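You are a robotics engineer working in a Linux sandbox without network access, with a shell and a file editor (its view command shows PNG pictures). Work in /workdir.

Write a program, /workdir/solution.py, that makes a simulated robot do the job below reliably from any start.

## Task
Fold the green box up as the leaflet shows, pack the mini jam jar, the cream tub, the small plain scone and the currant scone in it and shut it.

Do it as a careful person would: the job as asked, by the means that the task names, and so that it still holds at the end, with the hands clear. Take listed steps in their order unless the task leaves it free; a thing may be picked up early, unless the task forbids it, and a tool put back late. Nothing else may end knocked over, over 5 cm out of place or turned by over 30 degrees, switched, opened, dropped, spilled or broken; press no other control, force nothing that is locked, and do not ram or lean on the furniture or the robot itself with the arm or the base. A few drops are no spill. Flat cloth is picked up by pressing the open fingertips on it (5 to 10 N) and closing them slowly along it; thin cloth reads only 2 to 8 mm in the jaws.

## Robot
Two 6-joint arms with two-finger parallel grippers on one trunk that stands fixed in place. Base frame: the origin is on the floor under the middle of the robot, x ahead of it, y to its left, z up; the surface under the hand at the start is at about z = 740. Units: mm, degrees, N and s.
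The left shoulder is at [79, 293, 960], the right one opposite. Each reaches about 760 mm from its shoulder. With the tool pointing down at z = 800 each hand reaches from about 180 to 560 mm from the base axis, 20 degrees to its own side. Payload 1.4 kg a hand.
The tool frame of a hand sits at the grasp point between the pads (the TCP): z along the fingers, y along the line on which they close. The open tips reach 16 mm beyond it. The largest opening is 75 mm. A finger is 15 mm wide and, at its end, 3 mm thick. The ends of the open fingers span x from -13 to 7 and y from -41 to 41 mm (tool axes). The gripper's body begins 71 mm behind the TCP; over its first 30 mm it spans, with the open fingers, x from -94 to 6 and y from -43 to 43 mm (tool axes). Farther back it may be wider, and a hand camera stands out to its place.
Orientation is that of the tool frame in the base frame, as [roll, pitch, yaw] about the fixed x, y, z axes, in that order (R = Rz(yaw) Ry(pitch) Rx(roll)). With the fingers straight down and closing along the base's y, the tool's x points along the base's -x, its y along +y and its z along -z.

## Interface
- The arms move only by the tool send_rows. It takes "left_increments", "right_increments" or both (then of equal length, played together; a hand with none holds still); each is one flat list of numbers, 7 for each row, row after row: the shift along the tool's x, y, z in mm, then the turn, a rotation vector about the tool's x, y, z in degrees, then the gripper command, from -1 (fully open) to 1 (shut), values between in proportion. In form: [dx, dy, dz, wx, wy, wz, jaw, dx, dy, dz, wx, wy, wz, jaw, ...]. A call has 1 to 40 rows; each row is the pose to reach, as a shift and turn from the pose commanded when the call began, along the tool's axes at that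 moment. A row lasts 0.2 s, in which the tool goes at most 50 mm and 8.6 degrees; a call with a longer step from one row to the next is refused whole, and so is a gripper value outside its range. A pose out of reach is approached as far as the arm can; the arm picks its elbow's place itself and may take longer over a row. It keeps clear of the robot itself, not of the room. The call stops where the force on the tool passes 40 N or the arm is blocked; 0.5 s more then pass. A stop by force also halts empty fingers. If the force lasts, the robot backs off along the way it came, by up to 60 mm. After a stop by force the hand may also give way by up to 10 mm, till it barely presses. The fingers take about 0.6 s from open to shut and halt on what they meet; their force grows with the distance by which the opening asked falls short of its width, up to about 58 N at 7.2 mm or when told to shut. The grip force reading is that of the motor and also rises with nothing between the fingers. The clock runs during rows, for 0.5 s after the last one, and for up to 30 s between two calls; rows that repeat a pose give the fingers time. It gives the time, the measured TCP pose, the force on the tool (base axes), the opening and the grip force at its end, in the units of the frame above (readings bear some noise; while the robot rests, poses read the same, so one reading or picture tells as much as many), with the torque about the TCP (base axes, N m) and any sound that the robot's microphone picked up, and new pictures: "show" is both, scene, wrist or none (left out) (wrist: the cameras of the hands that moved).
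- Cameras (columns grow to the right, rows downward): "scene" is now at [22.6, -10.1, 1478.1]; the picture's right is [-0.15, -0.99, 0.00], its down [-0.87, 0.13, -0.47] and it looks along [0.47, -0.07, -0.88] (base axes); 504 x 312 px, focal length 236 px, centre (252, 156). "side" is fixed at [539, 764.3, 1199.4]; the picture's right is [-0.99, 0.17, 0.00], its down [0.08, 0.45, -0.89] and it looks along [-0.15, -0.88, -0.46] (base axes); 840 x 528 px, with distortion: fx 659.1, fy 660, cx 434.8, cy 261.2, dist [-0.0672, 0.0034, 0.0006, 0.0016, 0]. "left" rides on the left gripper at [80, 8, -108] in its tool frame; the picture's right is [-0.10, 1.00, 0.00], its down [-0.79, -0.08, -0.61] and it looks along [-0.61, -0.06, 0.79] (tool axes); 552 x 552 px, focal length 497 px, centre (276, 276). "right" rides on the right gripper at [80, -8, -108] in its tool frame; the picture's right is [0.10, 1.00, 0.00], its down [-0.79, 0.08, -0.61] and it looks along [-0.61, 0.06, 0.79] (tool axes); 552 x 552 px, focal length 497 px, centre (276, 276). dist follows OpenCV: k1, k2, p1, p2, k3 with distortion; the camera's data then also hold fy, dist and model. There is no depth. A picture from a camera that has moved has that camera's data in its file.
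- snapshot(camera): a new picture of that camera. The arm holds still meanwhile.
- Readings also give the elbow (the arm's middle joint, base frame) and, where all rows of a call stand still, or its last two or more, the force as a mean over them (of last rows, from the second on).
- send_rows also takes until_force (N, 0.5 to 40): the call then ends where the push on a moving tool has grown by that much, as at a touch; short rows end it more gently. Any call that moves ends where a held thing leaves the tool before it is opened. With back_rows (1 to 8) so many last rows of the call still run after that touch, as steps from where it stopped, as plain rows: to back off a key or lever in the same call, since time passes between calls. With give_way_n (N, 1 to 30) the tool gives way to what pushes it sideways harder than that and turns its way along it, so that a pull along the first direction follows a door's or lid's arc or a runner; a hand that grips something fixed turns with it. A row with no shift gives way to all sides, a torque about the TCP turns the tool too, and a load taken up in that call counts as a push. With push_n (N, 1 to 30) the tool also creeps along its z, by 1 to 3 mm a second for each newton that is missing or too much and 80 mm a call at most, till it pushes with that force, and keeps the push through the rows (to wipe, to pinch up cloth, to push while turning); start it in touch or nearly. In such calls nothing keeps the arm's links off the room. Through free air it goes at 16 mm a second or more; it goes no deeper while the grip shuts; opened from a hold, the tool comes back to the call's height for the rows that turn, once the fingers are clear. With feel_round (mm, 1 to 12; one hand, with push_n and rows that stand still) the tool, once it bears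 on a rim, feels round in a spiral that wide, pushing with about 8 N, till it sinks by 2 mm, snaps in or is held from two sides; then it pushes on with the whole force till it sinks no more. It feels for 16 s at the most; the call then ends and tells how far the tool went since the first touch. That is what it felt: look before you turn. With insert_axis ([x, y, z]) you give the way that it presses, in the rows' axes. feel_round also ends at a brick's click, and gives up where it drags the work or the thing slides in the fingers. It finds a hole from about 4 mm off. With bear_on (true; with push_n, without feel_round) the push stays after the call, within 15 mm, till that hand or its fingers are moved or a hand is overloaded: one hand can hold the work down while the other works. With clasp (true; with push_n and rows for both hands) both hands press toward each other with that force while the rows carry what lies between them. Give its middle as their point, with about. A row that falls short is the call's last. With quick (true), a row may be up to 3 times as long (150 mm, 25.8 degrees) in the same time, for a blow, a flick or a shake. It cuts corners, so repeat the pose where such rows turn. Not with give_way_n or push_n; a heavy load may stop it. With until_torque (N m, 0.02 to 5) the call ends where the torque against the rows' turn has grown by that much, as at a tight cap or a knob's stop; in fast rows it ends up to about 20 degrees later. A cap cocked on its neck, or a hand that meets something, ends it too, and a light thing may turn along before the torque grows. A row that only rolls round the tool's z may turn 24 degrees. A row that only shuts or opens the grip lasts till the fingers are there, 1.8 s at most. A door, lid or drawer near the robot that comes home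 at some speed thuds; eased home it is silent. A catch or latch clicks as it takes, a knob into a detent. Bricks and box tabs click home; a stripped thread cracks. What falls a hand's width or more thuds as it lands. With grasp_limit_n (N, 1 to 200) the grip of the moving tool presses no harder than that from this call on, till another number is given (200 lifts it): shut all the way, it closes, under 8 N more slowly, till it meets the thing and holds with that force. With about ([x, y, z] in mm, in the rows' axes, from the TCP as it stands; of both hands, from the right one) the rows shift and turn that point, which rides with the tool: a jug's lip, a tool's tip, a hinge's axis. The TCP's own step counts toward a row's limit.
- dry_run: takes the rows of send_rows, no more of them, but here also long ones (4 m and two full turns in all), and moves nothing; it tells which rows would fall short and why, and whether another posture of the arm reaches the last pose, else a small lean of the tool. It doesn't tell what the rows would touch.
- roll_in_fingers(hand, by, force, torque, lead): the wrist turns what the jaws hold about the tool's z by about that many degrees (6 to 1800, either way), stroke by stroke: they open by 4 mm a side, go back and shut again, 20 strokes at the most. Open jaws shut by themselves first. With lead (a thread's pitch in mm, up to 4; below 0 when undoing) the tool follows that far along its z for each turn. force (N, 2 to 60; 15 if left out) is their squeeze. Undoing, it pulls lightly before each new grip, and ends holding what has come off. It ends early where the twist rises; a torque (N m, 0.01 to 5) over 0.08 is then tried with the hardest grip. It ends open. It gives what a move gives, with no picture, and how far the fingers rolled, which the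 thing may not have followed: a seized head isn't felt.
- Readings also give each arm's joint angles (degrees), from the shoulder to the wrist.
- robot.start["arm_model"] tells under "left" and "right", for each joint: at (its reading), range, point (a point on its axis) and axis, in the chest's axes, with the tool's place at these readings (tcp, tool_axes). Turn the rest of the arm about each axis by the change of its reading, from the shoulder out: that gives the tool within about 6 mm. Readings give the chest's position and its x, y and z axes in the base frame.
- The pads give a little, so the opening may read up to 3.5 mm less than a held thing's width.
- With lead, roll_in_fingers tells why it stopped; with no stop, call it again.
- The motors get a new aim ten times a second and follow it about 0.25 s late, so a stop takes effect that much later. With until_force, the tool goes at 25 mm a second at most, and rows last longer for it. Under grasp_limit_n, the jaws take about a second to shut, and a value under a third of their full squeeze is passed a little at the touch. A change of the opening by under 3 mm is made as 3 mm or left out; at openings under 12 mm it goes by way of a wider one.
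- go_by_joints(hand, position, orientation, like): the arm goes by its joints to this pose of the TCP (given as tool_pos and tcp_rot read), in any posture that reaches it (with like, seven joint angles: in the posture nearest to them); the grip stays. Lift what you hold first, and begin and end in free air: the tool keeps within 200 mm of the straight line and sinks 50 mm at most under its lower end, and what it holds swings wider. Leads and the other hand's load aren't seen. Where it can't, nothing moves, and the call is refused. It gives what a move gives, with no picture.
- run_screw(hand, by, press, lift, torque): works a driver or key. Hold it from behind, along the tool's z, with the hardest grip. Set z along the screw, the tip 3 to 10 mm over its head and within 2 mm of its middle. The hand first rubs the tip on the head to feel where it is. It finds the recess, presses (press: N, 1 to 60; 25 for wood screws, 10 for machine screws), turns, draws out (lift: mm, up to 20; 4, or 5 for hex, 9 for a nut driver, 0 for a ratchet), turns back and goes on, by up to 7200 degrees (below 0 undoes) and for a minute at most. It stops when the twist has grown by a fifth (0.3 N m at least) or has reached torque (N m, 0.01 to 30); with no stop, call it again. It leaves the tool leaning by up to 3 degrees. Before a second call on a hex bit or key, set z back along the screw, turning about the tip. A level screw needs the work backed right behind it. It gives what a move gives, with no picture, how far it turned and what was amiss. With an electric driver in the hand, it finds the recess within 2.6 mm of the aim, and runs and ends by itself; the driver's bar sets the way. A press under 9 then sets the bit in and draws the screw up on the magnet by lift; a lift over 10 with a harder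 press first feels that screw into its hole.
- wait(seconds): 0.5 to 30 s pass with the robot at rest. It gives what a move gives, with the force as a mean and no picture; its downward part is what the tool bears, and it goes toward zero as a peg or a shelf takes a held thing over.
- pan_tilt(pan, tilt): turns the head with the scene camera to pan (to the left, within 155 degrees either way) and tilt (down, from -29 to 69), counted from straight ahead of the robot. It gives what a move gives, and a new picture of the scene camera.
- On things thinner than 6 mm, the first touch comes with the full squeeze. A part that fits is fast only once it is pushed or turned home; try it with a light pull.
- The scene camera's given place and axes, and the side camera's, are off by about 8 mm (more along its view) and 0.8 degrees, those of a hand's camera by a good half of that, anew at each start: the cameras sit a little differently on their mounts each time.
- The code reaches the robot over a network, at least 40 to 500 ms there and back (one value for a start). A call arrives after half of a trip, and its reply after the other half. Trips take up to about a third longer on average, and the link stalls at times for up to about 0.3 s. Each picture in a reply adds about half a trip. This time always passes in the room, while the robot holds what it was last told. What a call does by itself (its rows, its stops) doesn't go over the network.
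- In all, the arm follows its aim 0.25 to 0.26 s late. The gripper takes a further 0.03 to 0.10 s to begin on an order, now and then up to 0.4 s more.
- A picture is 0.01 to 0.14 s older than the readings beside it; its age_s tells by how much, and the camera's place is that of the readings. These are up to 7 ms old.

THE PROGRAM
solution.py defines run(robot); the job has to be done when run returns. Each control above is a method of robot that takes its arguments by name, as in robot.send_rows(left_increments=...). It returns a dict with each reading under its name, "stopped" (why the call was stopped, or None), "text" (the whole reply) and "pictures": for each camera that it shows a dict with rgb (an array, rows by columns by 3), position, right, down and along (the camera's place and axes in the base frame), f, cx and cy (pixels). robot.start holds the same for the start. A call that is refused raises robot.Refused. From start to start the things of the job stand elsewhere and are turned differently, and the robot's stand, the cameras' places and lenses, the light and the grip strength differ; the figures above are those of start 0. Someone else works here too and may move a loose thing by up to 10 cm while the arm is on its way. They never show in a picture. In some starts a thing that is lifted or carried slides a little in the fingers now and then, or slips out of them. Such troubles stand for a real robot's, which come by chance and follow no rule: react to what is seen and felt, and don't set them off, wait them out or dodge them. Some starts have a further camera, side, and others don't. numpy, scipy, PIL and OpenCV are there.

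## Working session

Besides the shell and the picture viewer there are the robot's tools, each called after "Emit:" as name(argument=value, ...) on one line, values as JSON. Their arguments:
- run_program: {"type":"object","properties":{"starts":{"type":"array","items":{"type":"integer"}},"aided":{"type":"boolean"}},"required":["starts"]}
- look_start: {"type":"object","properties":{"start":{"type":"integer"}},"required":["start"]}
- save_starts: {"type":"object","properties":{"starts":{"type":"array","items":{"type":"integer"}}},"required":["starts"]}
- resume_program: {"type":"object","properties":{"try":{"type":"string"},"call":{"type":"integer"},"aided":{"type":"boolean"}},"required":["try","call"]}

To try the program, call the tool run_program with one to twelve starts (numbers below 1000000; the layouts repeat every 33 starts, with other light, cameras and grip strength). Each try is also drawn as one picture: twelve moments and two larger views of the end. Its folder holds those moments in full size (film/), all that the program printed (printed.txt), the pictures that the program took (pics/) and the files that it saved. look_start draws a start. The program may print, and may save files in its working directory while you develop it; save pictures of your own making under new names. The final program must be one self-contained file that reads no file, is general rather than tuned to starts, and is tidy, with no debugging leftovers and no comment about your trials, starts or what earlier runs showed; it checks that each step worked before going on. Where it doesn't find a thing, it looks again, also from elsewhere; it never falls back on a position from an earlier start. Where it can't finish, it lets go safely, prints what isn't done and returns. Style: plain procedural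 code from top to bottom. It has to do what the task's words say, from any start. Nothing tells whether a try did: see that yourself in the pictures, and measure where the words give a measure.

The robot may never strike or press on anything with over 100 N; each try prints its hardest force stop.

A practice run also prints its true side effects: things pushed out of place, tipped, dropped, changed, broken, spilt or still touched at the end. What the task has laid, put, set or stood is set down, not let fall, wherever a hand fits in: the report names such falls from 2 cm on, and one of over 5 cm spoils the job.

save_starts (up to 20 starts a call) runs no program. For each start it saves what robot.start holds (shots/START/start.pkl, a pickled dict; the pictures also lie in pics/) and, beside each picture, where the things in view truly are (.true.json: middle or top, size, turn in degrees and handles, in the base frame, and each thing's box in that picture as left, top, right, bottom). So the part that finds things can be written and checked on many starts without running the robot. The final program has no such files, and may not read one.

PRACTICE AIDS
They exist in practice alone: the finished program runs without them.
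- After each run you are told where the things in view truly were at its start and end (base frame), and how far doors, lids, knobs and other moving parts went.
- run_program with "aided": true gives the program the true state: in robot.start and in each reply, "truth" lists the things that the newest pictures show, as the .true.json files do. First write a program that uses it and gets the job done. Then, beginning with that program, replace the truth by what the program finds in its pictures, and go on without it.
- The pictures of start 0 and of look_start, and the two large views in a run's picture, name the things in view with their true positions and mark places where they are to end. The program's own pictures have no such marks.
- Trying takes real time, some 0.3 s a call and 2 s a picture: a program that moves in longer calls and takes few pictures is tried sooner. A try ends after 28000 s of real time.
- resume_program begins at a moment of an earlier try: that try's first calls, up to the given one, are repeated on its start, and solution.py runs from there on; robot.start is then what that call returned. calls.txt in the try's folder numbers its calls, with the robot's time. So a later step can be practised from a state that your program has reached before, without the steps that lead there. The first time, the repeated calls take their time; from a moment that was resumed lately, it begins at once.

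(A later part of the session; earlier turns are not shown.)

```bash
cd /workdir && ls && wc -l src/*.py && cat src/a_base.py src/b_model.py
```

```text
dev
exp
pics
runs
shots
solution.py
src
start0
tools
view
   53 src/a_base.py
  240 src/b_model.py
  199 src/c_move.py
  218 src/d_see.py
  115 src/e_find.py
  371 src/f_carry.py
  454 src/g_fold.py
 1650 total
"""Fold the flat mailer box, pack the four cream-tea things in it and shut it.

Lengths are in mm and angles in degrees. The work is done in the table frame: x to the robot's
right, y ahead of it, z up from the table top. The box frame has its origin in the middle of the
box's floor, x toward its right side wall and y toward its lid.
"""
from types import SimpleNamespace

import cv2
import numpy as np
from scipy import ndimage
from scipy.spatial.transform import Rotation

HANDS = ("left", "right")
SIDE = {"left": -1, "right": 1}
OTHER = {"left": "right", "right": "left"}
TABLE_AXES = np.array([[0.0, -1, 0], [1, 0, 0], [0, 0, 1]])
TABLE_ORIGIN = np.array([0.0, 0, 740])
X, Y, Z = np.eye(3)

S = SimpleNamespace()


class Failed(Exception):
    """A step could not be done."""


def turn(vector):
    """Rotation matrix of a rotation vector."""
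    return cv2.Rodrigues(np.radians(np.array(vector, float)))[0]


def turn_vector(matrix):
    return Rotation.from_matrix(matrix).as_rotvec(degrees=True)


def turned(point, angle):
    """A point of the plane, turned about the origin."""
    return np.asarray(point, float) @ turn(Z * angle)[:2, :2].T


def sin(angle):
    return np.sin(np.radians(angle))


def cos(angle):
    return np.cos(np.radians(angle))


def wrap(angle):
    return (angle + 180) % 360 - 180


# ---------------------------------------------------------------- the blank

CARD = 3.0
WALL_Y, WALL_HIGH, LID_Y, TUCK_Y = 61.5, 65.8, 127.3, 247.5
EAR_X, SIDE_X, TOP_X, INNER_X, EDGE_X, WING_X = 99.6, 103.3, 169.3, 176.0, 237.9, 91.3


def mirrored(outline, x=-1, y=1):
    return [(x * a, y * b) for a, b in reversed(outline)]


def whole(half, x=-1, y=1):
    return half + mirrored(half, x, y)


def make_panels():
    """Name -> parent, a point and the axis of its crease, and its outline on the flat blank."""
    ear = [(EAR_X, 64.2), (151, 64.2), (155.4, 68), (155.4, 110), (128, 123.3), (EAR_X, 125)]
    wing = [(WING_X, 129.5), (105, 133), (117, 140.3), (132, 156), (147.4, 181), (147.4, 221),
            (WING_X, 240)]
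    tuck = [(87, TUCK_Y), (87, 288), (84, 297.5), (77, 304.5), (67, 307.8)]
    front = [(0, -117), (7, -119), (10.5, -127), (EAR_X, -127), (EAR_X, -WALL_Y)]
    panels = {
        "floor": (None, (0, WALL_Y), -X, whole([(SIDE_X, -WALL_Y), (SIDE_X, WALL_Y)])),
        "front": ("floor", (0, -WALL_Y), -X, front + mirrored(front[1:])),
        "back": ("floor", (0, WALL_Y), X, whole([(EAR_X, WALL_Y), (EAR_X, LID_Y)])),
        "lid": ("back", (0, LID_Y), X, whole([(WING_X, LID_Y), (WING_X, TUCK_Y)])),
        "tuck": ("lid", (0, TUCK_Y), X, whole(tuck)),
    }
    for hand, s in SIDE.items():
        for name, parent, x, outline in (
                ("outer", "floor", SIDE_X, whole([(SIDE_X, -62.5), (TOP_X, -62.5)], 1, -1)),
                ("top", hand + " outer", TOP_X, whole([(TOP_X, -59), (INNER_X, -58.7)], 1, -1)),
                ("inner", hand + " top", INNER_X, whole([(INNER_X, -58.7), (EDGE_X, -55.8)], 1, -1)),
                ("front ear", "front", EAR_X, mirrored(ear, 1, -1)),
                ("back ear", "back", EAR_X, ear),
                ("wing", "lid", WING_X, wing)):
            panels[f"{hand} {name}"] = (parent, (s * x, 0), -s * Y,
                                        outline if s > 0 else mirrored(outline))
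    return panels


PANELS = make_panels()
NAMES = list(PANELS)
SLOTS = [[(x, y), (x, y + 25.5), (x + 5.5, y + 25.5), (x + 5.5, y)]
         for x in (-98.5, 93) for y in (-45, 19.5)]


def make_blank_map():
    """Picture of the flat blank, 2 pixels a mm, that holds each panel's number plus one."""
    image = np.zeros((1300, 1300), np.uint8)
    shapes = [(k + 1, PANELS[name][3]) for k, name in enumerate(NAMES)] + [(0, s) for s in SLOTS]
    for value, outline in shapes:
        cv2.fillPoly(image, [np.int32((np.array(outline) + 325) * 16)], value, shift=3)
    return image


BLANK_MAP = make_blank_map()


def panel_at(points):
    """Number of the panel at each point of the flat blank, -1 where there is none."""
    cell = np.clip(np.round((points[..., :2] + 325) * 2), 0, 1299).astype(int)
    return BLANK_MAP[cell[..., 1], cell[..., 0]].astype(int) - 1


def make_edges():
    """Points along all panels' edges: panel, place, outward normal, and whether the edge is cut."""
    shapes = [(k, PANELS[name][3]) for k, name in enumerate(NAMES)] + [(0, s) for s in SLOTS]
    rows = []
    for k, outline in shapes:
        corners = np.array(outline, float)
        for a, b in zip(corners, np.roll(corners, -1, 0)):
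            length = np.linalg.norm(b - a)
            count = int(length / 4.5)
            normal = np.array([b[1] - a[1], a[0] - b[0]]) / length
            rows += [(k, *(a + (b - a) * (i + 0.5) / count), 0, *normal, 0) for i in range(count)]
    rows = np.array(rows)
    rows = rows[(abs(rows[:, 1]) < EDGE_X - 0.5) | (abs(abs(rows[:, 2]) - 32) > 12)]
    cut = panel_at(rows[:, 1:4] + rows[:, 4:7]) < 0
    return rows[:, 0].astype(int), rows[:, 1:4], rows[:, 4:7], cut


EDGE_PANEL, EDGE_POINT, EDGE_NORMAL, EDGE_CUT = make_edges()

# The estimate is one vector: each arm's errors, the head camera's, the box's place, its creases.
# The floor's "crease" is its tilt against the table: the blank can rock back on its lid.
ARM = {"left": 0, "right": 32}
HEAD = slice(64, 70)
BOX = slice(70, 73)
CREASE = {name: 73 + k for k, name in enumerate(NAMES)}
SIZE = 73 + len(NAMES)


def panel_frames(x):
    """Rotation and shift that take each panel's middle plane from the flat blank to the table."""
    frames = {None: (turn(Z * x[BOX][2]), np.array([*x[BOX][:2], CARD / 2]))}
    for name in NAMES:
        parent, point, axis, _ = PANELS[name]
        point = np.array([*point, 0.0])
        rotation, shift = frames[parent]
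        fold = turn(axis * x[CREASE[name]])
        frames[name] = (rotation @ fold, shift + rotation @ (point - fold @ point))
    return np.array([frames[name][0] for name in NAMES]), np.array([frames[name][1] for name in NAMES])


def carries(name, child):
    """Whether folding the crease of one panel moves the other."""
    return child is not None and (name == child or carries(name, PANELS[child][0]))


CARRIED = {name: np.array([carries(name, child) for child in NAMES]) for name in CREASE}


def crease(name):
    return S.x[CREASE[name]]


def expect(index, value=None, spread=0.0, afresh=False):
    """Tell the estimate that some of its entries may have changed."""
    index = np.atleast_1d(np.arange(SIZE)[index])
    if afresh:
        S.cov[index] = 0
        S.cov[:, index] = 0
    if value is not None:
        S.x[index] = value
    S.cov[index, index] += np.square(spread)


def expect_crease(name, angle, spread):
    expect(CREASE[name], angle, spread, afresh=True)


# ---------------------------------------------------------------- the arms

JOINTS = [0, 1, 3, 4, 5, 6]
STIFFNESS = np.array([80, 80, 80, 10, 10, 10]) * 1000.0
FRICTION_LAG = np.array([0.27, 0.7, 0.57, 0.42, 0.47, 0.42])
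SERVO_BIAS = np.array([0, 0, -0.2, 0.05, 0, 0])
BACKLASH = np.array([0.17, 0.05, 0.03, 0.07, 0.04, 0.06])
# Spread of an arm's errors: joint zeros, the six links, the stand's tilt, the camera's mount.
ARM_SPREAD = np.r_[0.8, 0.8, 0.8, 2.2, 1.8, 3, [6] * 3, [2] * 15, 0.4, 0.4, 3.5, 2, 5, [0.3] * 3]
PLATFORM_Y, PLATFORM_HIGH = 160, 125
FINGERS_DOWN = np.array([[0.0, -1, 0], [-1, 0, 0], [0, 0, -1]])


def read_pose(hand):
    place = TABLE_AXES @ (np.array(S.reply[hand + "_tool_pos"]) - TABLE_ORIGIN)
    axes = Rotation.from_euler("xyz", S.reply[hand + "_tcp_rot"], degrees=True).as_matrix()
    return place, TABLE_AXES @ axes


def make_arm(hand):
    model = S.reply["arm_model"][hand]
    chest = np.array(S.reply["chest position"]) - TABLE_ORIGIN
    axes = np.array(model["axis"])[JOINTS] @ TABLE_AXES.T
    points = (np.r_[np.array(model["point"])[JOINTS], [model["tcp"]]] + chest) @ TABLE_AXES.T
    return SimpleNamespace(
        zero=np.array(model["at"])[JOINTS], limits=np.array(model["range"])[JOINTS],
        axes=axes / np.linalg.norm(axes, axis=1)[:, None], links=np.diff(points, axis=0, prepend=0),
        tool=Rotation.from_matrix(TABLE_AXES @ np.array(model["tool_axes"]).T).as_matrix(),
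        way=np.zeros(6), mount=None, mounted=False)


def chain(hand, joints, errors=np.zeros(32)):
    """The tool's place and axes at these joint angles, and each joint's point, axis and frame."""
    arm = S.arm[hand]
    frame, place = turn([*errors[24:26], 0]), arm.links[0] + errors[6:9]
    points, axes, frames = [], [], []
    for i in range(6):
        points.append(place)
        axes.append(frame @ arm.axes[i])
        frame = frame @ turn(arm.axes[i] * (joints[i] + errors[i] - arm.zero[i]))
        frames.append(frame)
        place = place + frame @ (arm.links[i + 1] + (errors[9 + 3 * i:12 + 3 * i] if i < 5 else 0))
    return place, frame @ arm.tool, np.array(points), np.array(axes), frames


def arm_errors(hand, x=None):
    return (S.x if x is None else x)[ARM[hand]:ARM[hand] + 32]


def joint_margin(hand, joints):
    limits = S.arm[hand].limits
    return min((joints - limits[:, 0]).min(), (limits[:, 1] - joints).min())


def solve_joints(hand, place, axes, joints, errors=np.zeros(32)):
    """Joint angles for a tool pose, and how far the nearest one is from its limit."""
    for _ in range(40):
        got_place, got_axes, points, joint_axes, _ = chain(hand, joints, errors)
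        miss = np.r_[place - got_place, 3.5 * turn_vector(axes @ got_axes.T)]
        if abs(miss).max() < 0.1:
            return joints, joint_margin(hand, joints)
        slope = np.r_[np.radians(np.cross(joint_axes, got_place - points)).T, 3.5 * joint_axes.T]
        step = np.linalg.solve(slope.T @ slope + 0.005 * np.eye(6), slope.T @ miss)
        joints = joints + step * min(1, 20 / abs(step).max())
    return joints, -99.0


def read_joints(hand):
    rough = np.array(S.reply[hand + "_joint angles"])[JOINTS]
    return solve_joints(hand, *read_pose(hand), rough)[0]


def link_angles(hand):
    return read_joints(hand) - BACKLASH * S.arm[hand].way


def true_pose(hand):
    return chain(hand, link_angles(hand), arm_errors(hand))[:2]


def body_spheres(hand, joints, gap):
    """The gripper, its camera, the wrist and the forearm as rows of centre and radius."""
    place, axes, points, _, _ = chain(hand, joints, arm_errors(hand))
    rods = [((-43, 0, -95), (-43, 0, -175), 31), ((-10, 0, -112), (70, 0, -112), 10),
            ((87, 0, -112), (87, 0, -112), 24)]
    for s in (-1, 1):
        y = s * gap / 2
        rods += [((2, y + s * 2, 11), (0, y + s * 5, -12), 6),
                 ((-4, y + s * 9, -26), (-4, y + s * 12, -50), 12),
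                 ((-12, y + s * 4, -2), (-42, y + s * 8, -33), 7),
                 ((-28, y + s * 11, -45), (-84, y + s * 11, -58), 12),
                 ((-10, s * 22, -72), (-80, s * 22, -72), 20)]
    rods = [(place + axes @ a, place + axes @ b, r) for a, b, r in rods]
    wrist = place + axes @ (-43, 0, -168)
    housing = wrist + (points[4] - wrist) * 72 / np.linalg.norm(points[4] - wrist)
    rods += [(wrist, housing, 32), (housing, points[3], 34), (points[3], points[2], 36),
             (points[2], points[1], 36)]
    return np.array([(*c, r) for a, b, r in rods
                     for c in np.linspace(a, b, int(np.linalg.norm(b - a) / r) + 2)])


def platform_room(spheres):
    """How far a hand and its forearm are from the platform that the robot stands on."""
    beyond = np.maximum(spheres[:-7, 1:3] - (PLATFORM_Y, PLATFORM_HIGH), 0)
    return (np.linalg.norm(beyond, axis=1) - spheres[:-7, 3]).min()
```

```bash
cd /workdir && cat src/c_move.py src/g_fold.py
```

```text
# ---------------------------------------------------------------- moving

def pose(x, y, z, yaw=0, lean=(0, 0), gap=0, finger=0, push=(0, 0, 0), bear=0):
    """A hand's pose. At yaw 0 its camera is toward the robot and its jaws close along x; lean tips
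    its body toward x and y. The place is that of the middle between the fingertips, or with finger
    1 or -1 that of the inner edge of the fingertip that is on the right or left at yaw 0.
    push is the force in N with which that point is to bear on what it meets there, or with bear the
    point that lies so far up the fingers."""
    return np.array([x, y, z, yaw, *lean, gap, finger, *push, bear], float)


def pose_of(point, axes, gap=0, finger=0, push=(0, 0, 0), bear=0):
    """The pose with the tool's axes as given."""
    up = -axes[:, 2]
    lean = up[:2] * np.degrees(np.arccos(min(up[2], 1))) / max(np.linalg.norm(up[:2]), 1e-9)
    level = turn([lean[1], -lean[0], 0]) @ axes
    yaw = np.degrees(np.arctan2(level[0, 0], -level[1, 0]))
    return pose(*point, yaw, lean, gap, finger, push, bear)


def changed(p, shift=(0, 0, 0), z=None, gap=None, push=(0, 0, 0)):
    p = p.copy()
    p[:3] += shift
    p[8:11] = push
    p[2], p[6] = p[2] if z is None else z, p[6] if gap is None else gap
    return p


def on_box(p):
    """A pose given in the box frame, in the table frame."""
    x, y, yaw = S.x[BOX]
    return np.r_[turned(p[:2], yaw) + (x, y), p[2], p[3] + yaw, turned(p[4:6], yaw), p[6:8],
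                 turned(p[8:10], yaw), p[10:]]


def to_box(point):
    return np.r_[turned(point[:2] - S.x[BOX][:2], -S.x[BOX][2]), point[2:3]]


def tip_offset(p):
    return np.array([2, -p[7] * p[6] / 2, 16])


def tool_pose(p):
    axes = turn([-p[5], p[4], 0]) @ turn(Z * p[3]) @ FINGERS_DOWN
    return p[:3] - axes @ tip_offset(p), axes


def tip(hand):
    """Where the point of the hand that its last pose named has truly got to."""
    place, axes = true_pose(hand)
    return place + axes @ tip_offset(S.arm[hand].goal)


def joints_for(hand, p, near=None):
    if near is None:
        out = p[:2] - S.arm[hand].links[0][:2]
        heading = -SIDE[hand] * np.degrees(np.arctan2(out[0], out[1]))
        near = np.array([heading, 30, 90, 60, 90, 0.0])
        near[5] = heading - SIDE[hand] * p[3]
    return solve_joints(hand, *tool_pose(p), near, arm_errors(hand))


def reaches(hand, *poses, margin=4):
    return all(joints_for(hand, p)[1] > margin for p in poses)


def call(name, **arguments):
    reply = getattr(S.robot, name)(**arguments)
    S.calls += 1  #DEV
    note_truth(reply)  #DEV
    if "left_tool_pos" in reply:
        S.reply = reply
    return reply


def jump(hand, p):
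    """Go by the joints through free air. This also fixes the pose that later rows start from."""
    arm = S.arm[hand]
    joints, margin = joints_for(hand, p)
    if margin < 1:
        raise Failed(f"the {hand} hand does not reach {p[:3].round()}")
    place, axes = chain(hand, joints)[:2]
    angles = Rotation.from_matrix(TABLE_AXES.T @ axes).as_euler("xyz", degrees=True)
    call("go_by_joints", hand=hand, position=(TABLE_AXES.T @ place + TABLE_ORIGIN).tolist(),
         orientation=angles.tolist(), like=np.insert(joints, 2, 0).tolist())
    arm.way = np.sign(joints - arm.joints)
    arm.command, arm.joints, arm.goal = (place, axes), joints, changed(p, gap=arm.goal[6])


def plan_rows(hand, poses, step, spin):
    """Rows along straight lines through the poses, led so as to make up for the joints' friction."""
    arm = S.arm[hand]
    here, joints, way, rows = arm.goal, arm.joints, arm.way, []
    for there in poses:
        (a, a_axes), (b, b_axes) = tool_pose(here), tool_pose(there)
        swing = np.linalg.norm(turn_vector(b_axes @ a_axes.T))
        length = np.linalg.norm(b - a) + 2.5 * np.linalg.norm(there[8:11] - here[8:11])
        count = int(max(length / step, max(swing, abs(there[3] - here[3])) / spin)) + 1
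        for k in range(1, count + 1):
            p = here + (there - here) * k / count
            solved, margin = joints_for(hand, p, joints)
            points, axes = chain(hand, solved, arm_errors(hand))[2:4]
            levers = p[:3] - p[11] * tool_pose(p)[1][:, 2] - points
            solved = solved + np.degrees(np.cross(axes, levers) @ p[8:11] / STIFFNESS)
            if min(margin, joint_margin(hand, solved)) < 1.5:
                raise Failed(f"the {hand} hand does not reach {p[:3].round()}")
            way, joints = np.clip(way + (solved - joints) / 0.1, -1, 1), solved
            command = chain(hand, joints + SERVO_BIAS + (FRICTION_LAG + BACKLASH) * way)[:2]
            last = rows[-1][0] if rows else arm.command
            shift, swing = command[0] - last[0], turn_vector(command[1] @ last[1].T)
            parts = int(max(np.linalg.norm(shift) / 49, np.linalg.norm(swing) / 8.5)) + 1
            rows += [((last[0] + shift * i / parts, turn(swing * i / parts) @ last[1]), p, joints, way)
                     for i in range(1, parts + 1)]
        here = there
        note_room(hand, there)  #DEV
    return rows


def move_both(paths, step=30, spin=6, **options):
    """Play a path for each named hand. Returns False where the robot ended the call early."""
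    plans = {hand: plan_rows(hand, poses, step, spin) for hand, poses in paths.items()}
    total = max(map(len, plans.values()))
    for first in range(0, total, 40):
        arguments, last = {}, min(first + 40, total)
        for hand, rows in plans.items():
            arm, numbers = S.arm[hand], []
            place, axes = arm.command
            for k in range(first, last):
                arm.command, arm.goal, arm.joints, arm.way = rows[min(k, len(rows) - 1)]
                numbers += [*(arm.command[0] - place) @ axes, *turn_vector(axes.T @ arm.command[1]),
                            np.clip(1 - arm.goal[6] / 37.5, -1, 1)]
            arguments[hand + "_increments"] = [float(n) for n in numbers]
        reply = call("send_rows", **arguments, **options)
        if reply["stopped"] or "short" in reply["text"]:
            log("STOP", reply["stopped"], [l for l in reply["text"].split("\n") if "short" in l])  #DEV
            for hand in plans:
                take_stock(hand)
            return False
    note_move(plans)  #DEV
    return True


def move(hand, *poses, **options):
    return move_both({hand: poses}, **options)


def give(hand, way):
    """How many mm the point of the hand yields along a direction for each newton."""
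    points, axes = chain(hand, S.arm[hand].joints)[2:4]
    return np.sum((np.cross(axes, here(hand)[:3] - points) @ way) ** 2 / STIFFNESS)


def sweep(hand, pose_at, angle, end, force, rise=0.05, most=9, stride=13):
    """Push a panel round from one angle to another. The arm is soft, so it is told both the place
    and the push, which grows by the rise for each degree and by what the hand still lags.
    Returns the last push."""
    for _ in range(int((end - angle) / stride) + 6):
        goal = min(angle + stride, end)
        p, way = pose_at(goal), (pose_at(goal + 0.5) - pose_at(goal - 0.5))[:3]
        pace = np.linalg.norm(way)
        way, force = way / pace, min(force + rise * (goal - angle), most)
        if not move(hand, changed(p, push=p[8:11] + way * force), step=14):
            break
        lag = (p[:3] - tip(hand)) @ way
        log("sweep", round(goal), "lag", round(lag, 1), "force", round(force, 1), to_box(tip(hand)))  #DEV
        angle, force = goal - lag / pace, np.clip(force + 0.7 * lag / give(hand, way), 0, most)
        if angle > end - 3:
            break
    return force


def take_stock(hand):
    """Take the pose that the arm reads for the one it was last told."""
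    arm = S.arm[hand]
    place, axes = true_pose(hand)
    arm.goal = pose_of(place + axes @ tip_offset(arm.goal), axes, *arm.goal[6:8])
    arm.command, arm.joints = read_pose(hand), read_joints(hand)


def here(hand):
    return S.arm[hand].goal.copy()


def set_up(robot):
    S.robot, S.reply = robot, robot.start
    S.calls = 0  #DEV
    S.x = np.zeros(SIZE)
    S.cov = np.diag(np.r_[ARM_SPREAD, ARM_SPREAD, [8] * 3, [0.8] * 3, np.zeros(SIZE - 70)] ** 2)
    S.arm = {hand: make_arm(hand) for hand in HANDS}
    S.things = {}
    for hand, arm in S.arm.items():
        arm.goal = pose(0, 0, 0, gap=75)
        take_stock(hand)
        place, axes = read_pose(hand)
        eye, view = given_camera(S.reply["pictures"][hand])
        arm.mount = ((eye - place) @ axes, axes.T @ view)


# ---------------------------------------------------------------- poses and looks for the folding

def folded(angles):
    """The estimate with some creases set otherwise."""
    x = S.x.copy()
    x[[CREASE[name] for name in angles]] = list(angles.values())
    return x


def on_panel(angles, name, point, off=0):
    """Where a point of the flat blank lies, so far off its panel's middle plane, and the panel's axes."""
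    rotations, shifts = panel_frames(folded(angles))
    k = NAMES.index(name)
    return rotations[k] @ (*point, off) + shifts[k], rotations[k]


def touch(angles, name, point, off, yaw, lean, force=0, gap=0, finger=0):
    """A fingertip at a point of a panel, pushing it the way it folds."""
    place, axes = on_panel(angles, name, point, off)
    return pose(*place, yaw + S.x[BOX][2], turned(lean, S.x[BOX][2]), gap, finger, axes[:, 2] * force)


def astride(angles, name, point, heading, flip, gap=0):
    """The jaws on either face of a panel, the hand lying in its plane toward a heading."""
    place, axes = on_panel(angles, name, point)
    along, across = -np.array([cos(heading), sin(heading), 0]), flip * np.array([-sin(heading), cos(heading), 0])
    return pose_of(place, axes @ np.c_[across, np.cross(along, across), along], gap)


def box_shift(x, y, z):
    return np.r_[turned((x, y), S.x[BOX][2]), z]


def agreement(shots, x):
    """About how many more square mm of green than of other colours the box would cover in pictures."""
    rotations, shifts = panel_frames(x)
    total = 0
    for shot in shots:
        mask = np.zeros(shot.green.shape, np.uint8)
        for k, name in enumerate(NAMES):
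            corners = np.array(PANELS[name][3]) @ rotations[k][:, :2].T + shifts[k]
            cv2.fillPoly(mask, [np.int32(np.clip(project(shot, corners) - 0.5, -4000, 4000) * 8)], 1, shift=3)
        covered = (mask > shot.hidden)
        scale = np.linalg.norm(shot.eye - (*x[BOX][:2], 0)) / shot.f
        total += (2 * np.count_nonzero(shot.green[covered] > 0.13) - covered.sum()) * scale ** 2
    return total


def scan(shots, index, values, cost):
    """The one value for some entries of the estimate that fits the pictures best. Leaving the present
    value has a cost for each unit."""
    x, scores = S.x.copy(), []
    for value in values:
        x[index] = value
        scores.append(agreement(shots, x) - min(cost * abs(value - S.x[index[0]]), 1200))
    return values[np.argmax(scores)]


def align(shots, scans, reach):
    """Bring the estimate near enough to the pictures for the fit by edges. Each scan names creases and
    the range that they may be in; reach is how far the box may have slid."""
    expected = S.x.copy()
    for share in (1, 0.5, 0.25):
        for *names, low, high in scans:
            index = [CREASE[name] for name in names]
            S.x[index] = expected[index]
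            S.x[index] = scan(shots, index, np.arange(low, high + 1, 3), 80)
            expect(index, None, 3, afresh=True)
        for k, span in zip(range(BOX.start, BOX.stop), (reach, reach, reach / 3)):
            S.x[k] = scan(shots, [k], S.x[k] + np.linspace(-span, span, 11) * share, 0)
    log("aligned", S.x[BOX] - expected[BOX], [(s[0], round(expected[CREASE[s[0]]]), round(crease(s[0]))) for s in scans])  #DEV
    expect(BOX, None, [4, 4, 1.2])


def study(shots, scans=()):
    """Correct the estimate by pictures, searching wider if the box is not where it was left."""
    before = S.x.copy(), S.cov.copy()
    for reach in (15, 60, 120):
        S.x, S.cov = before[0].copy(), before[1].copy()
        align(shots, scans, reach)
        fitted = False
        for shot in shots:
            aim_camera(shot)
            fitted = bool(fit_box(shot, 0.55)) or fitted
        if fitted:
            compare()  #DEV
            return
    raise Failed("the box is not to be made out")


def glance(*scans):
    study([take("scene")], scans)


def standby_pose(hand):
    s = SIDE[hand]
    return on_box(pose(s * 205, -35, 150, s * 75, (s * 6, 0), 75))


def stand_by(hand):
    if np.linalg.norm((here(hand) - standby_pose(hand))[:7]) > 25:
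        travel(hand, standby_pose(hand), 150)


def inspect(hand, *scans):
    """Look at the box with the head and, from beside it, with a hand."""
    stand_by(hand)
    shots = [take("scene")]
    keep_truth()  #DEV
    shots.append(take(hand))
    keep_truth(True)  #DEV
    study(shots, scans)


def let_go(hand, gap, shift=(0, 0, 70)):
    """Ease off, open the jaws, and leave by a shift in the box frame."""
    p = changed(here(hand), gap=gap)
    move(hand, changed(here(hand)), p, p, p, changed(p, box_shift(*shift)), step=20)


def grips_card(hand):
    return 0.9 < S.reply[hand + "_finger_gap"] < 8


# ---------------------------------------------------------------- front and back wall

def press_floor(meanwhile=()):
    """Hold the floor down with the left hand. The right one may move while the floor sinks."""
    p = on_box(pose(-25, 30, 3, 0, (-15, 8), 70))
    travel("left", changed(p, z=10 + 32 * sin(crease("floor"))), 120)
    move_both({"left": [p], "right": meanwhile} if meanwhile else {"left": [p]}, step=5)
    move("left", changed(p, push=-25 * Z), step=8)
    expect_crease("floor", 0, 0)


def draw_up_ear(hand, tilt):
    """Nothing gets under the flat blank, so an ear is drawn up by the friction at its edge."""
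    s, name = SIDE[hand], hand + " back ear"

    def at_edge(angle, inward=0, up=0):
        p = touch({name: angle}, name, (s * 157.4, 89), -0.5, 0, (s * (tilt - 0.6 * angle), 0))
        return changed(p, push=on_panel({name: angle}, name, (0, 0))[1] @ (-s * inward, 0, up))

    travel(hand, changed(at_edge(0), box_shift(s * 6, 0, 12)), 100)
    move(hand, changed(at_edge(0), box_shift(s * 4, 0, 0), push=-4 * Z), at_edge(0, 6.5, -6), step=5)
    state(hand, "edge")  #DEV
    move(hand, *[at_edge(a, 6.5, min(a / 18, 0.8)) for a in range(0, 43, 7)], step=10, spin=5)
    peek("lifted", hand)  #DEV
    move(hand, *[changed(here(hand), box_shift(s * x, 0, z)) for x, z in ((0, 0), (15, 20), (40, 30))], step=15)
    expect_crease(name, 10, 7)


def fold_back_ear(hand):
    """Get under a back ear and press it flat, so that it stays upright."""
    s, name = SIDE[hand], hand + " back ear"

    def at(angle, force=0):
        out, off, tilt = (np.interp(angle, (0, 50, 120), v) for v in ((47, 42, 42), (-8, -3, -3), (50, 40, 18)))
        p = touch({name: angle}, name, (s * (EAR_X + out), 100), off, s * angle / 8.5, (s * tilt, -10), force)
        return changed(p, z=max(p[2], 3), push=p[8:11])

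    travel(hand, changed(at(0), box_shift(s * 30, 0, 30)), 110)
    move(hand, changed(at(0), box_shift(s * 25, 0, 5)), changed(at(0), box_shift(s * 15, 0, 0)), at(0), step=14)
    move(hand, *[at(a, a / 70) for a in range(15, 170, 15)], at(172, 3), at(172, 3), step=14)
    peek("flat", hand)  #DEV
    move(hand, at(150, 1), at(120), at(90), changed(at(85), box_shift(s * 10, 0, 60)), step=20)
    expect_crease(name, 90, 3)
    inspect(hand, (name, -12, 110))
    return crease(name) > 60


def ear_grip(hand, angle, lean, gap=0, force=0):
    """The jaws on the upright back ear, with the back wall at an angle."""
    y, z = turned((40, 33), angle) + (WALL_Y, CARD / 2)
    return on_box(pose(SIDE[hand] * EAR_X, y, z, 0, (0, lean), gap, push=-force * Z))


def swing_back_wall(hand, end):
    """Take the back wall by its ear and turn it up. Returns the hand's pose for each angle."""
    start = crease("back")

    def at(angle, gap=0, force=0):
        return ear_grip(hand, angle, max(end - start - 51, -3) - (angle - start), gap, force)

    for _ in range(3):
        travel(hand, changed(ear_grip(hand, start, -12, 36), box_shift(0, -15, 70)), 150)
        move(hand, at(start, 36), step=20)
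        set_jaws(hand, 0)
        state(hand, "ear")  #DEV
        if grips_card(hand):
            move(hand, *[at(a, 0, 4.5) for a in np.linspace(start, end, 5)[1:]], step=10, spin=5)
            peek("swung", "scene")  #DEV
            return at
        let_go(hand, 36, (0, -15, 70))
        inspect(hand)
    raise Failed("the back wall's ear could not be gripped")


def bend_back_wall(hand, end):
    """Bend the back wall so that it keeps a part of the angle."""
    at, stays = swing_back_wall(hand, end), 0.6 * (end - 14)
    move(hand, at(stays + 8, 0, 2), step=10, spin=5)
    let_go(hand, 36, (0, -20, 70))
    expect_crease("back", stays - 2, 3)


def start_back_wall():
    """Fold an ear and bend the back wall by it. The blank then rocks back and lifts its front."""
    press_floor()
    inspect("right")
    for tilt in (14, 12, 16, 13, 15, 11, 17, 14):
        draw_up_ear("right", tilt)
        inspect("right")
        if crease("right back ear") > 7 and fold_back_ear("right"):
            break
    else:
        raise Failed("no ear of the flat box could be lifted")
    save("ear")  #DEV
    let_go("left", 70)
    stand_by("left")
    for end in (51, 56, 60):
        bend_back_wall("right", end)
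        expect_crease("floor", crease("back"), 3)
        inspect("right", ("back", "floor", 0, 40))
        if crease("floor") > 12:
            return
    raise Failed("the back wall does not stay bent")


def rock_back():
    """Tip the blank back on its lid, which lifts its front off the table."""
    p = on_box(pose(40, 150, 5, 0, (15, -25)))
    travel("right", changed(p, z=60), 130)
    move("right", p, changed(p, z=60), step=12)
    expect_crease("floor", crease("back"), 3)
    inspect("right", ("floor", 0, 30))


def fold_front_wall():
    """Get a finger under the front wall and press it over so far that it stays upright."""
    def at(angle, force=0):
        gap, x, y = (np.interp(angle, (25, 90, 150), v) for v in ((72, 42, 32), (24, 26, 26), (-33, -30, -29)))
        return touch({"floor": 0, "front": angle}, "front", (38, -WALL_Y - 47), -2, 88, (x, y), force, gap, -1)

    for _ in range(4):
        start = max(crease("front") - 8, 25)
        if start > 25:
            press_floor()
        elif crease("floor") < 12:
            rock_back()
        travel("right", changed(at(start), box_shift(0, -30, 45)), 130)
        move("right", at(start), step=14)
        if start == 25:
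            press_floor([at(31, 1.4)])
        expect_crease("front", start + 5, 6)
        glance()
        peek("pressed", "scene"); state("right")  #DEV
        force = sweep("right", at, start + 8, 165, 1.9)
        peek("over", "scene")  #DEV
        move("right", *[at(a, force * (a - 90) / 80) for a in (150, 130, 110, 90)], at(75),
             changed(at(75), box_shift(0, -25, 45)), step=20)
        let_go("left", 70, (0, 0, 120))
        stand_by("left")
        expect_crease("front", 86, 3)
        expect_crease("floor", crease("back"), 3)
        for hand in HANDS:
            expect_crease(hand + " front ear", -36, 6)
        inspect("right", ("floor", 0, 30), ("front", 0, 100), ("left front ear", "right front ear", -45, 6))
        if crease("front") > 72:
            return
    raise Failed("the front wall does not stay up")


def front_grip(hand, angles, gap=0, force=0):
    s = SIDE[hand]
    return changed(astride(angles, "front", (s * 58, -100), s * 18 - 90, s, gap), push=-force * Z)


def hold_front(hand, site):
    """Take the box by its front wall and hold it down at the site."""
    for _ in range(3):
        p = front_grip(hand, {}, 40)
        p[3:6] = front_grip(hand, {"front": min(crease("front"), 100 - crease("floor"))})[3:6]
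        travel(hand, changed(p, -60 * tool_pose(p)[1][:, 2]), 160)
        move(hand, p, step=20)
        set_jaws(hand, 0)
        state(hand, "front")  #DEV
        if grips_card(hand):
            upright = {"floor": 0, "front": 88}
            lifted = changed(front_grip(hand, upright), 6 * Z)
            expect(BOX, site)
            move(hand, lifted, changed(front_grip(hand, upright), 6 * Z), front_grip(hand, upright),
                 front_grip(hand, upright, 0, 7), step=10)
            expect_crease("floor", 0, 0.5)
            expect_crease("front", 88, 1.5)
            inspect(OTHER[hand])
            return
        let_go(hand, 40)
        inspect(hand, ("floor", 0, 30), ("front", 50, 100))
    raise Failed("the front wall could not be gripped")


# ---------------------------------------------------------------- ears and side walls

def fold_front_ear(hand):
    s, name = SIDE[hand], hand + " front ear"

    def at(angle, force=0):
        return touch({name: angle}, name, (s * (EAR_X + 42), -103), -5, s * (angle / 4.9 - 20), (s * 12, -8), force)

    for _ in range(3):
        start = min(crease(name), 60)
        travel(hand, at(start - 25), 120)
        move(hand, *[at(a, np.clip((a - start) / 70, 0, 2.5)) for a in np.arange(start - 20, 170, 15)],
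             at(172, 2.5), at(172, 2.5), step=14)
        peek("flat", hand)  #DEV
        move(hand, at(150, 1), at(120), at(90), changed(at(85), z=110), step=20)
        expect_crease(name, 94, 3)
        inspect(hand, (name, -42, 110))
        if crease(name) > 70:
            return
    raise Failed(f"the {name} does not stay in")


def flap_pose(hand, outer, curl, roll, gap=0, force=0, out=36, y=-5, pitch=32, off=None):
    """One fingertip on the back of a side's inner wall. The side is up by outer and bent over by curl."""
    s, top = SIDE[hand], min(max(curl / 2, curl - 13), 90)
    off = -4 - 26 * np.tan(np.radians(max(0, 100 - roll - outer - curl))) if off is None else off
    place, axes = on_panel({hand + " outer": outer, hand + " top": top, hand + " inner": curl - top, "floor": 0},
                           hand + " inner", (s * (INNER_X + out), y), off)
    gap = np.clip((105 - s * to_box(place)[0]) / cos(roll), 0, 70) if gap is None else gap
    tool = turn(Z * S.x[BOX][2]) @ turn(Y * s * roll) @ turn(X * pitch) @ FINGERS_DOWN
    return pose_of(place, tool, gap, -s, axes[:, 2] * force)


def raise_side(hand):
    """Bend a side up so that it stays off the table. The other hand lifts the box to let a finger under."""
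    s, holder = SIDE[hand], OTHER[hand]

    def at(outer, curl=0, force=0, off=None):
        return flap_pose(hand, outer, curl, 50, 0, force, 42, 0, 12, off)

    for _ in range(3):
        low, under = changed(here(holder)), changed(at(0, off=0), 3 * Z)
        move(holder, low, changed(low, 45 * Z), step=15)
        travel(hand, changed(under, box_shift(s * 45, 0, 10)), 115)
        move(hand, under, step=20)
        move(holder, low, changed(low, push=-12 * Z), step=12)
        move(hand, *[at(a, a / 4, a / 75) for a in (25, 37, 50, 62, 75, 88)], step=15)
        peek("up", "scene")  #DEV
        move(hand, at(65, 10, 0.3), at(38), changed(at(33), box_shift(s * 25, 0, 0)),
             changed(at(33), box_shift(s * 25, 0, 90)), step=20)
        expect_crease(hand + " outer", 40, 3)
        inspect(hand, (hand + " outer", 0, 60))
        if crease(hand + " outer") > 25:
            return
    raise Failed(f"the {hand} side does not stay up")


def roll_side(hand):
    """Stand a side up and roll its inner wall over the ears, till the open jaws are astride both."""
    start = flap_pose(hand, crease(hand + " outer") - 6, 0, 50, 45)
    travel(hand, changed(start, box_shift(SIDE[hand] * 25, 0, 0)), 150)
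    move(hand, flap_pose(hand, crease(hand + " outer") - 2, 0, 50, 45), step=20)
    for stage in ((65, 4, 50, 45, 0.6), (90, 25, 48, 52, 2), (90, 60, 42, 52, 3), (90, 90, 30, None, 3.5),
                  (90, 105, 24, None, 4), (90, 125, 17, None, 4), (90, 150, 6, None, 3)):
        move(hand, flap_pose(hand, *stage), step=12, spin=4)
        peek(stage[:2], "scene+" + hand)  #DEV


def seat_pose(hand, z, gap, force=0, inward=0):
    """The jaws astride a side wall, with the palm over its top."""
    return on_box(pose_of((SIDE[hand] * (99.5 - inward), 10, z), turn(X * 41) @ FINGERS_DOWN, gap, 0, -force * Z, 82))


def seat_side(hand):
    """Pinch the inner wall home and press on the top till its tabs click into the floor."""
    move(hand, seat_pose(hand, 32, 38, inward=14), seat_pose(hand, 17, 36, inward=12), step=12)
    for _ in range(3):
        move(hand, *[seat_pose(hand, 17, 0)] * 6, grasp_limit_n=200)
        move(hand, *[seat_pose(hand, 17, 0)] * 2, grasp_limit_n=6)
        state(hand, "pinched")  #DEV
        heard = ""
        for force in (12, 17, 21, 24):
            move(hand, seat_pose(hand, 14, 0, force), step=8)
            state(hand, force)  #DEV
            heard += S.reply.get("heard") or ""
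            if "click" in heard:
                break
        move(hand, seat_pose(hand, 14, 0, 8), step=10, grasp_limit_n=200)
        peek("seated", "scene+" + hand)  #DEV
        if "click" in heard:
            for part, angle in (("outer", 90), ("top", 90), ("inner", 90), ("front ear", 90), ("back ear", 90)):
                expect_crease(f"{hand} {part}", angle, 1)
            return
        move(hand, seat_pose(hand, 20, 0), *[seat_pose(hand, 20, 22, inward=5)] * 3, step=10)
    raise Failed(f"the {hand} side wall does not lock")


def fold_box(site):
    start_back_wall()
    save("back")  #DEV
    fold_front_wall()
    save("front")  #DEV
    fold_left(site)
    save("left")  #DEV
    fold_right(site)
    save("right")  #DEV
    lock_sides()


def fold_left(site):
    hold_front("right", site)
    fold_front_ear("left")
    if not any(fold_back_ear("left") for _ in range(3)):
        raise Failed("the left back ear does not stay in")
    raise_side("left")
    for _ in range(3):
        bend_back_wall("left", min(crease("back") + 56, 90))
        inspect("left", ("back", 10, 70))
        if crease("back") > 33:
            break
    let_go("right", 40, (20, 0, 90))
    inspect("right", ("floor", 0, 45))


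def fold_right(site):
    stand_by("right")
    hold_front("left", site)
    fold_front_ear("right")
    raise_side("right")


def lock_sides():
    at = swing_back_wall("right", 89)
    move("right", at(89, 0, 15), step=10)
    expect_crease("back", 87, 2)
    let_go("left", 40, (-20, 0, 90))
    inspect("left")
    save("up")  #DEV
    roll_side("left")
    seat_side("left")
    let_go("right", 36, (0, -10, 70))
    inspect("right")
    save("one")  #DEV
    roll_side("right")
    seat_side("right")
    for hand in HANDS:
        move(hand, seat_pose(hand, 18, 0))
        let_go(hand, 30, (0, -20, 100))
        stand_by(hand)
    inspect("right")
```

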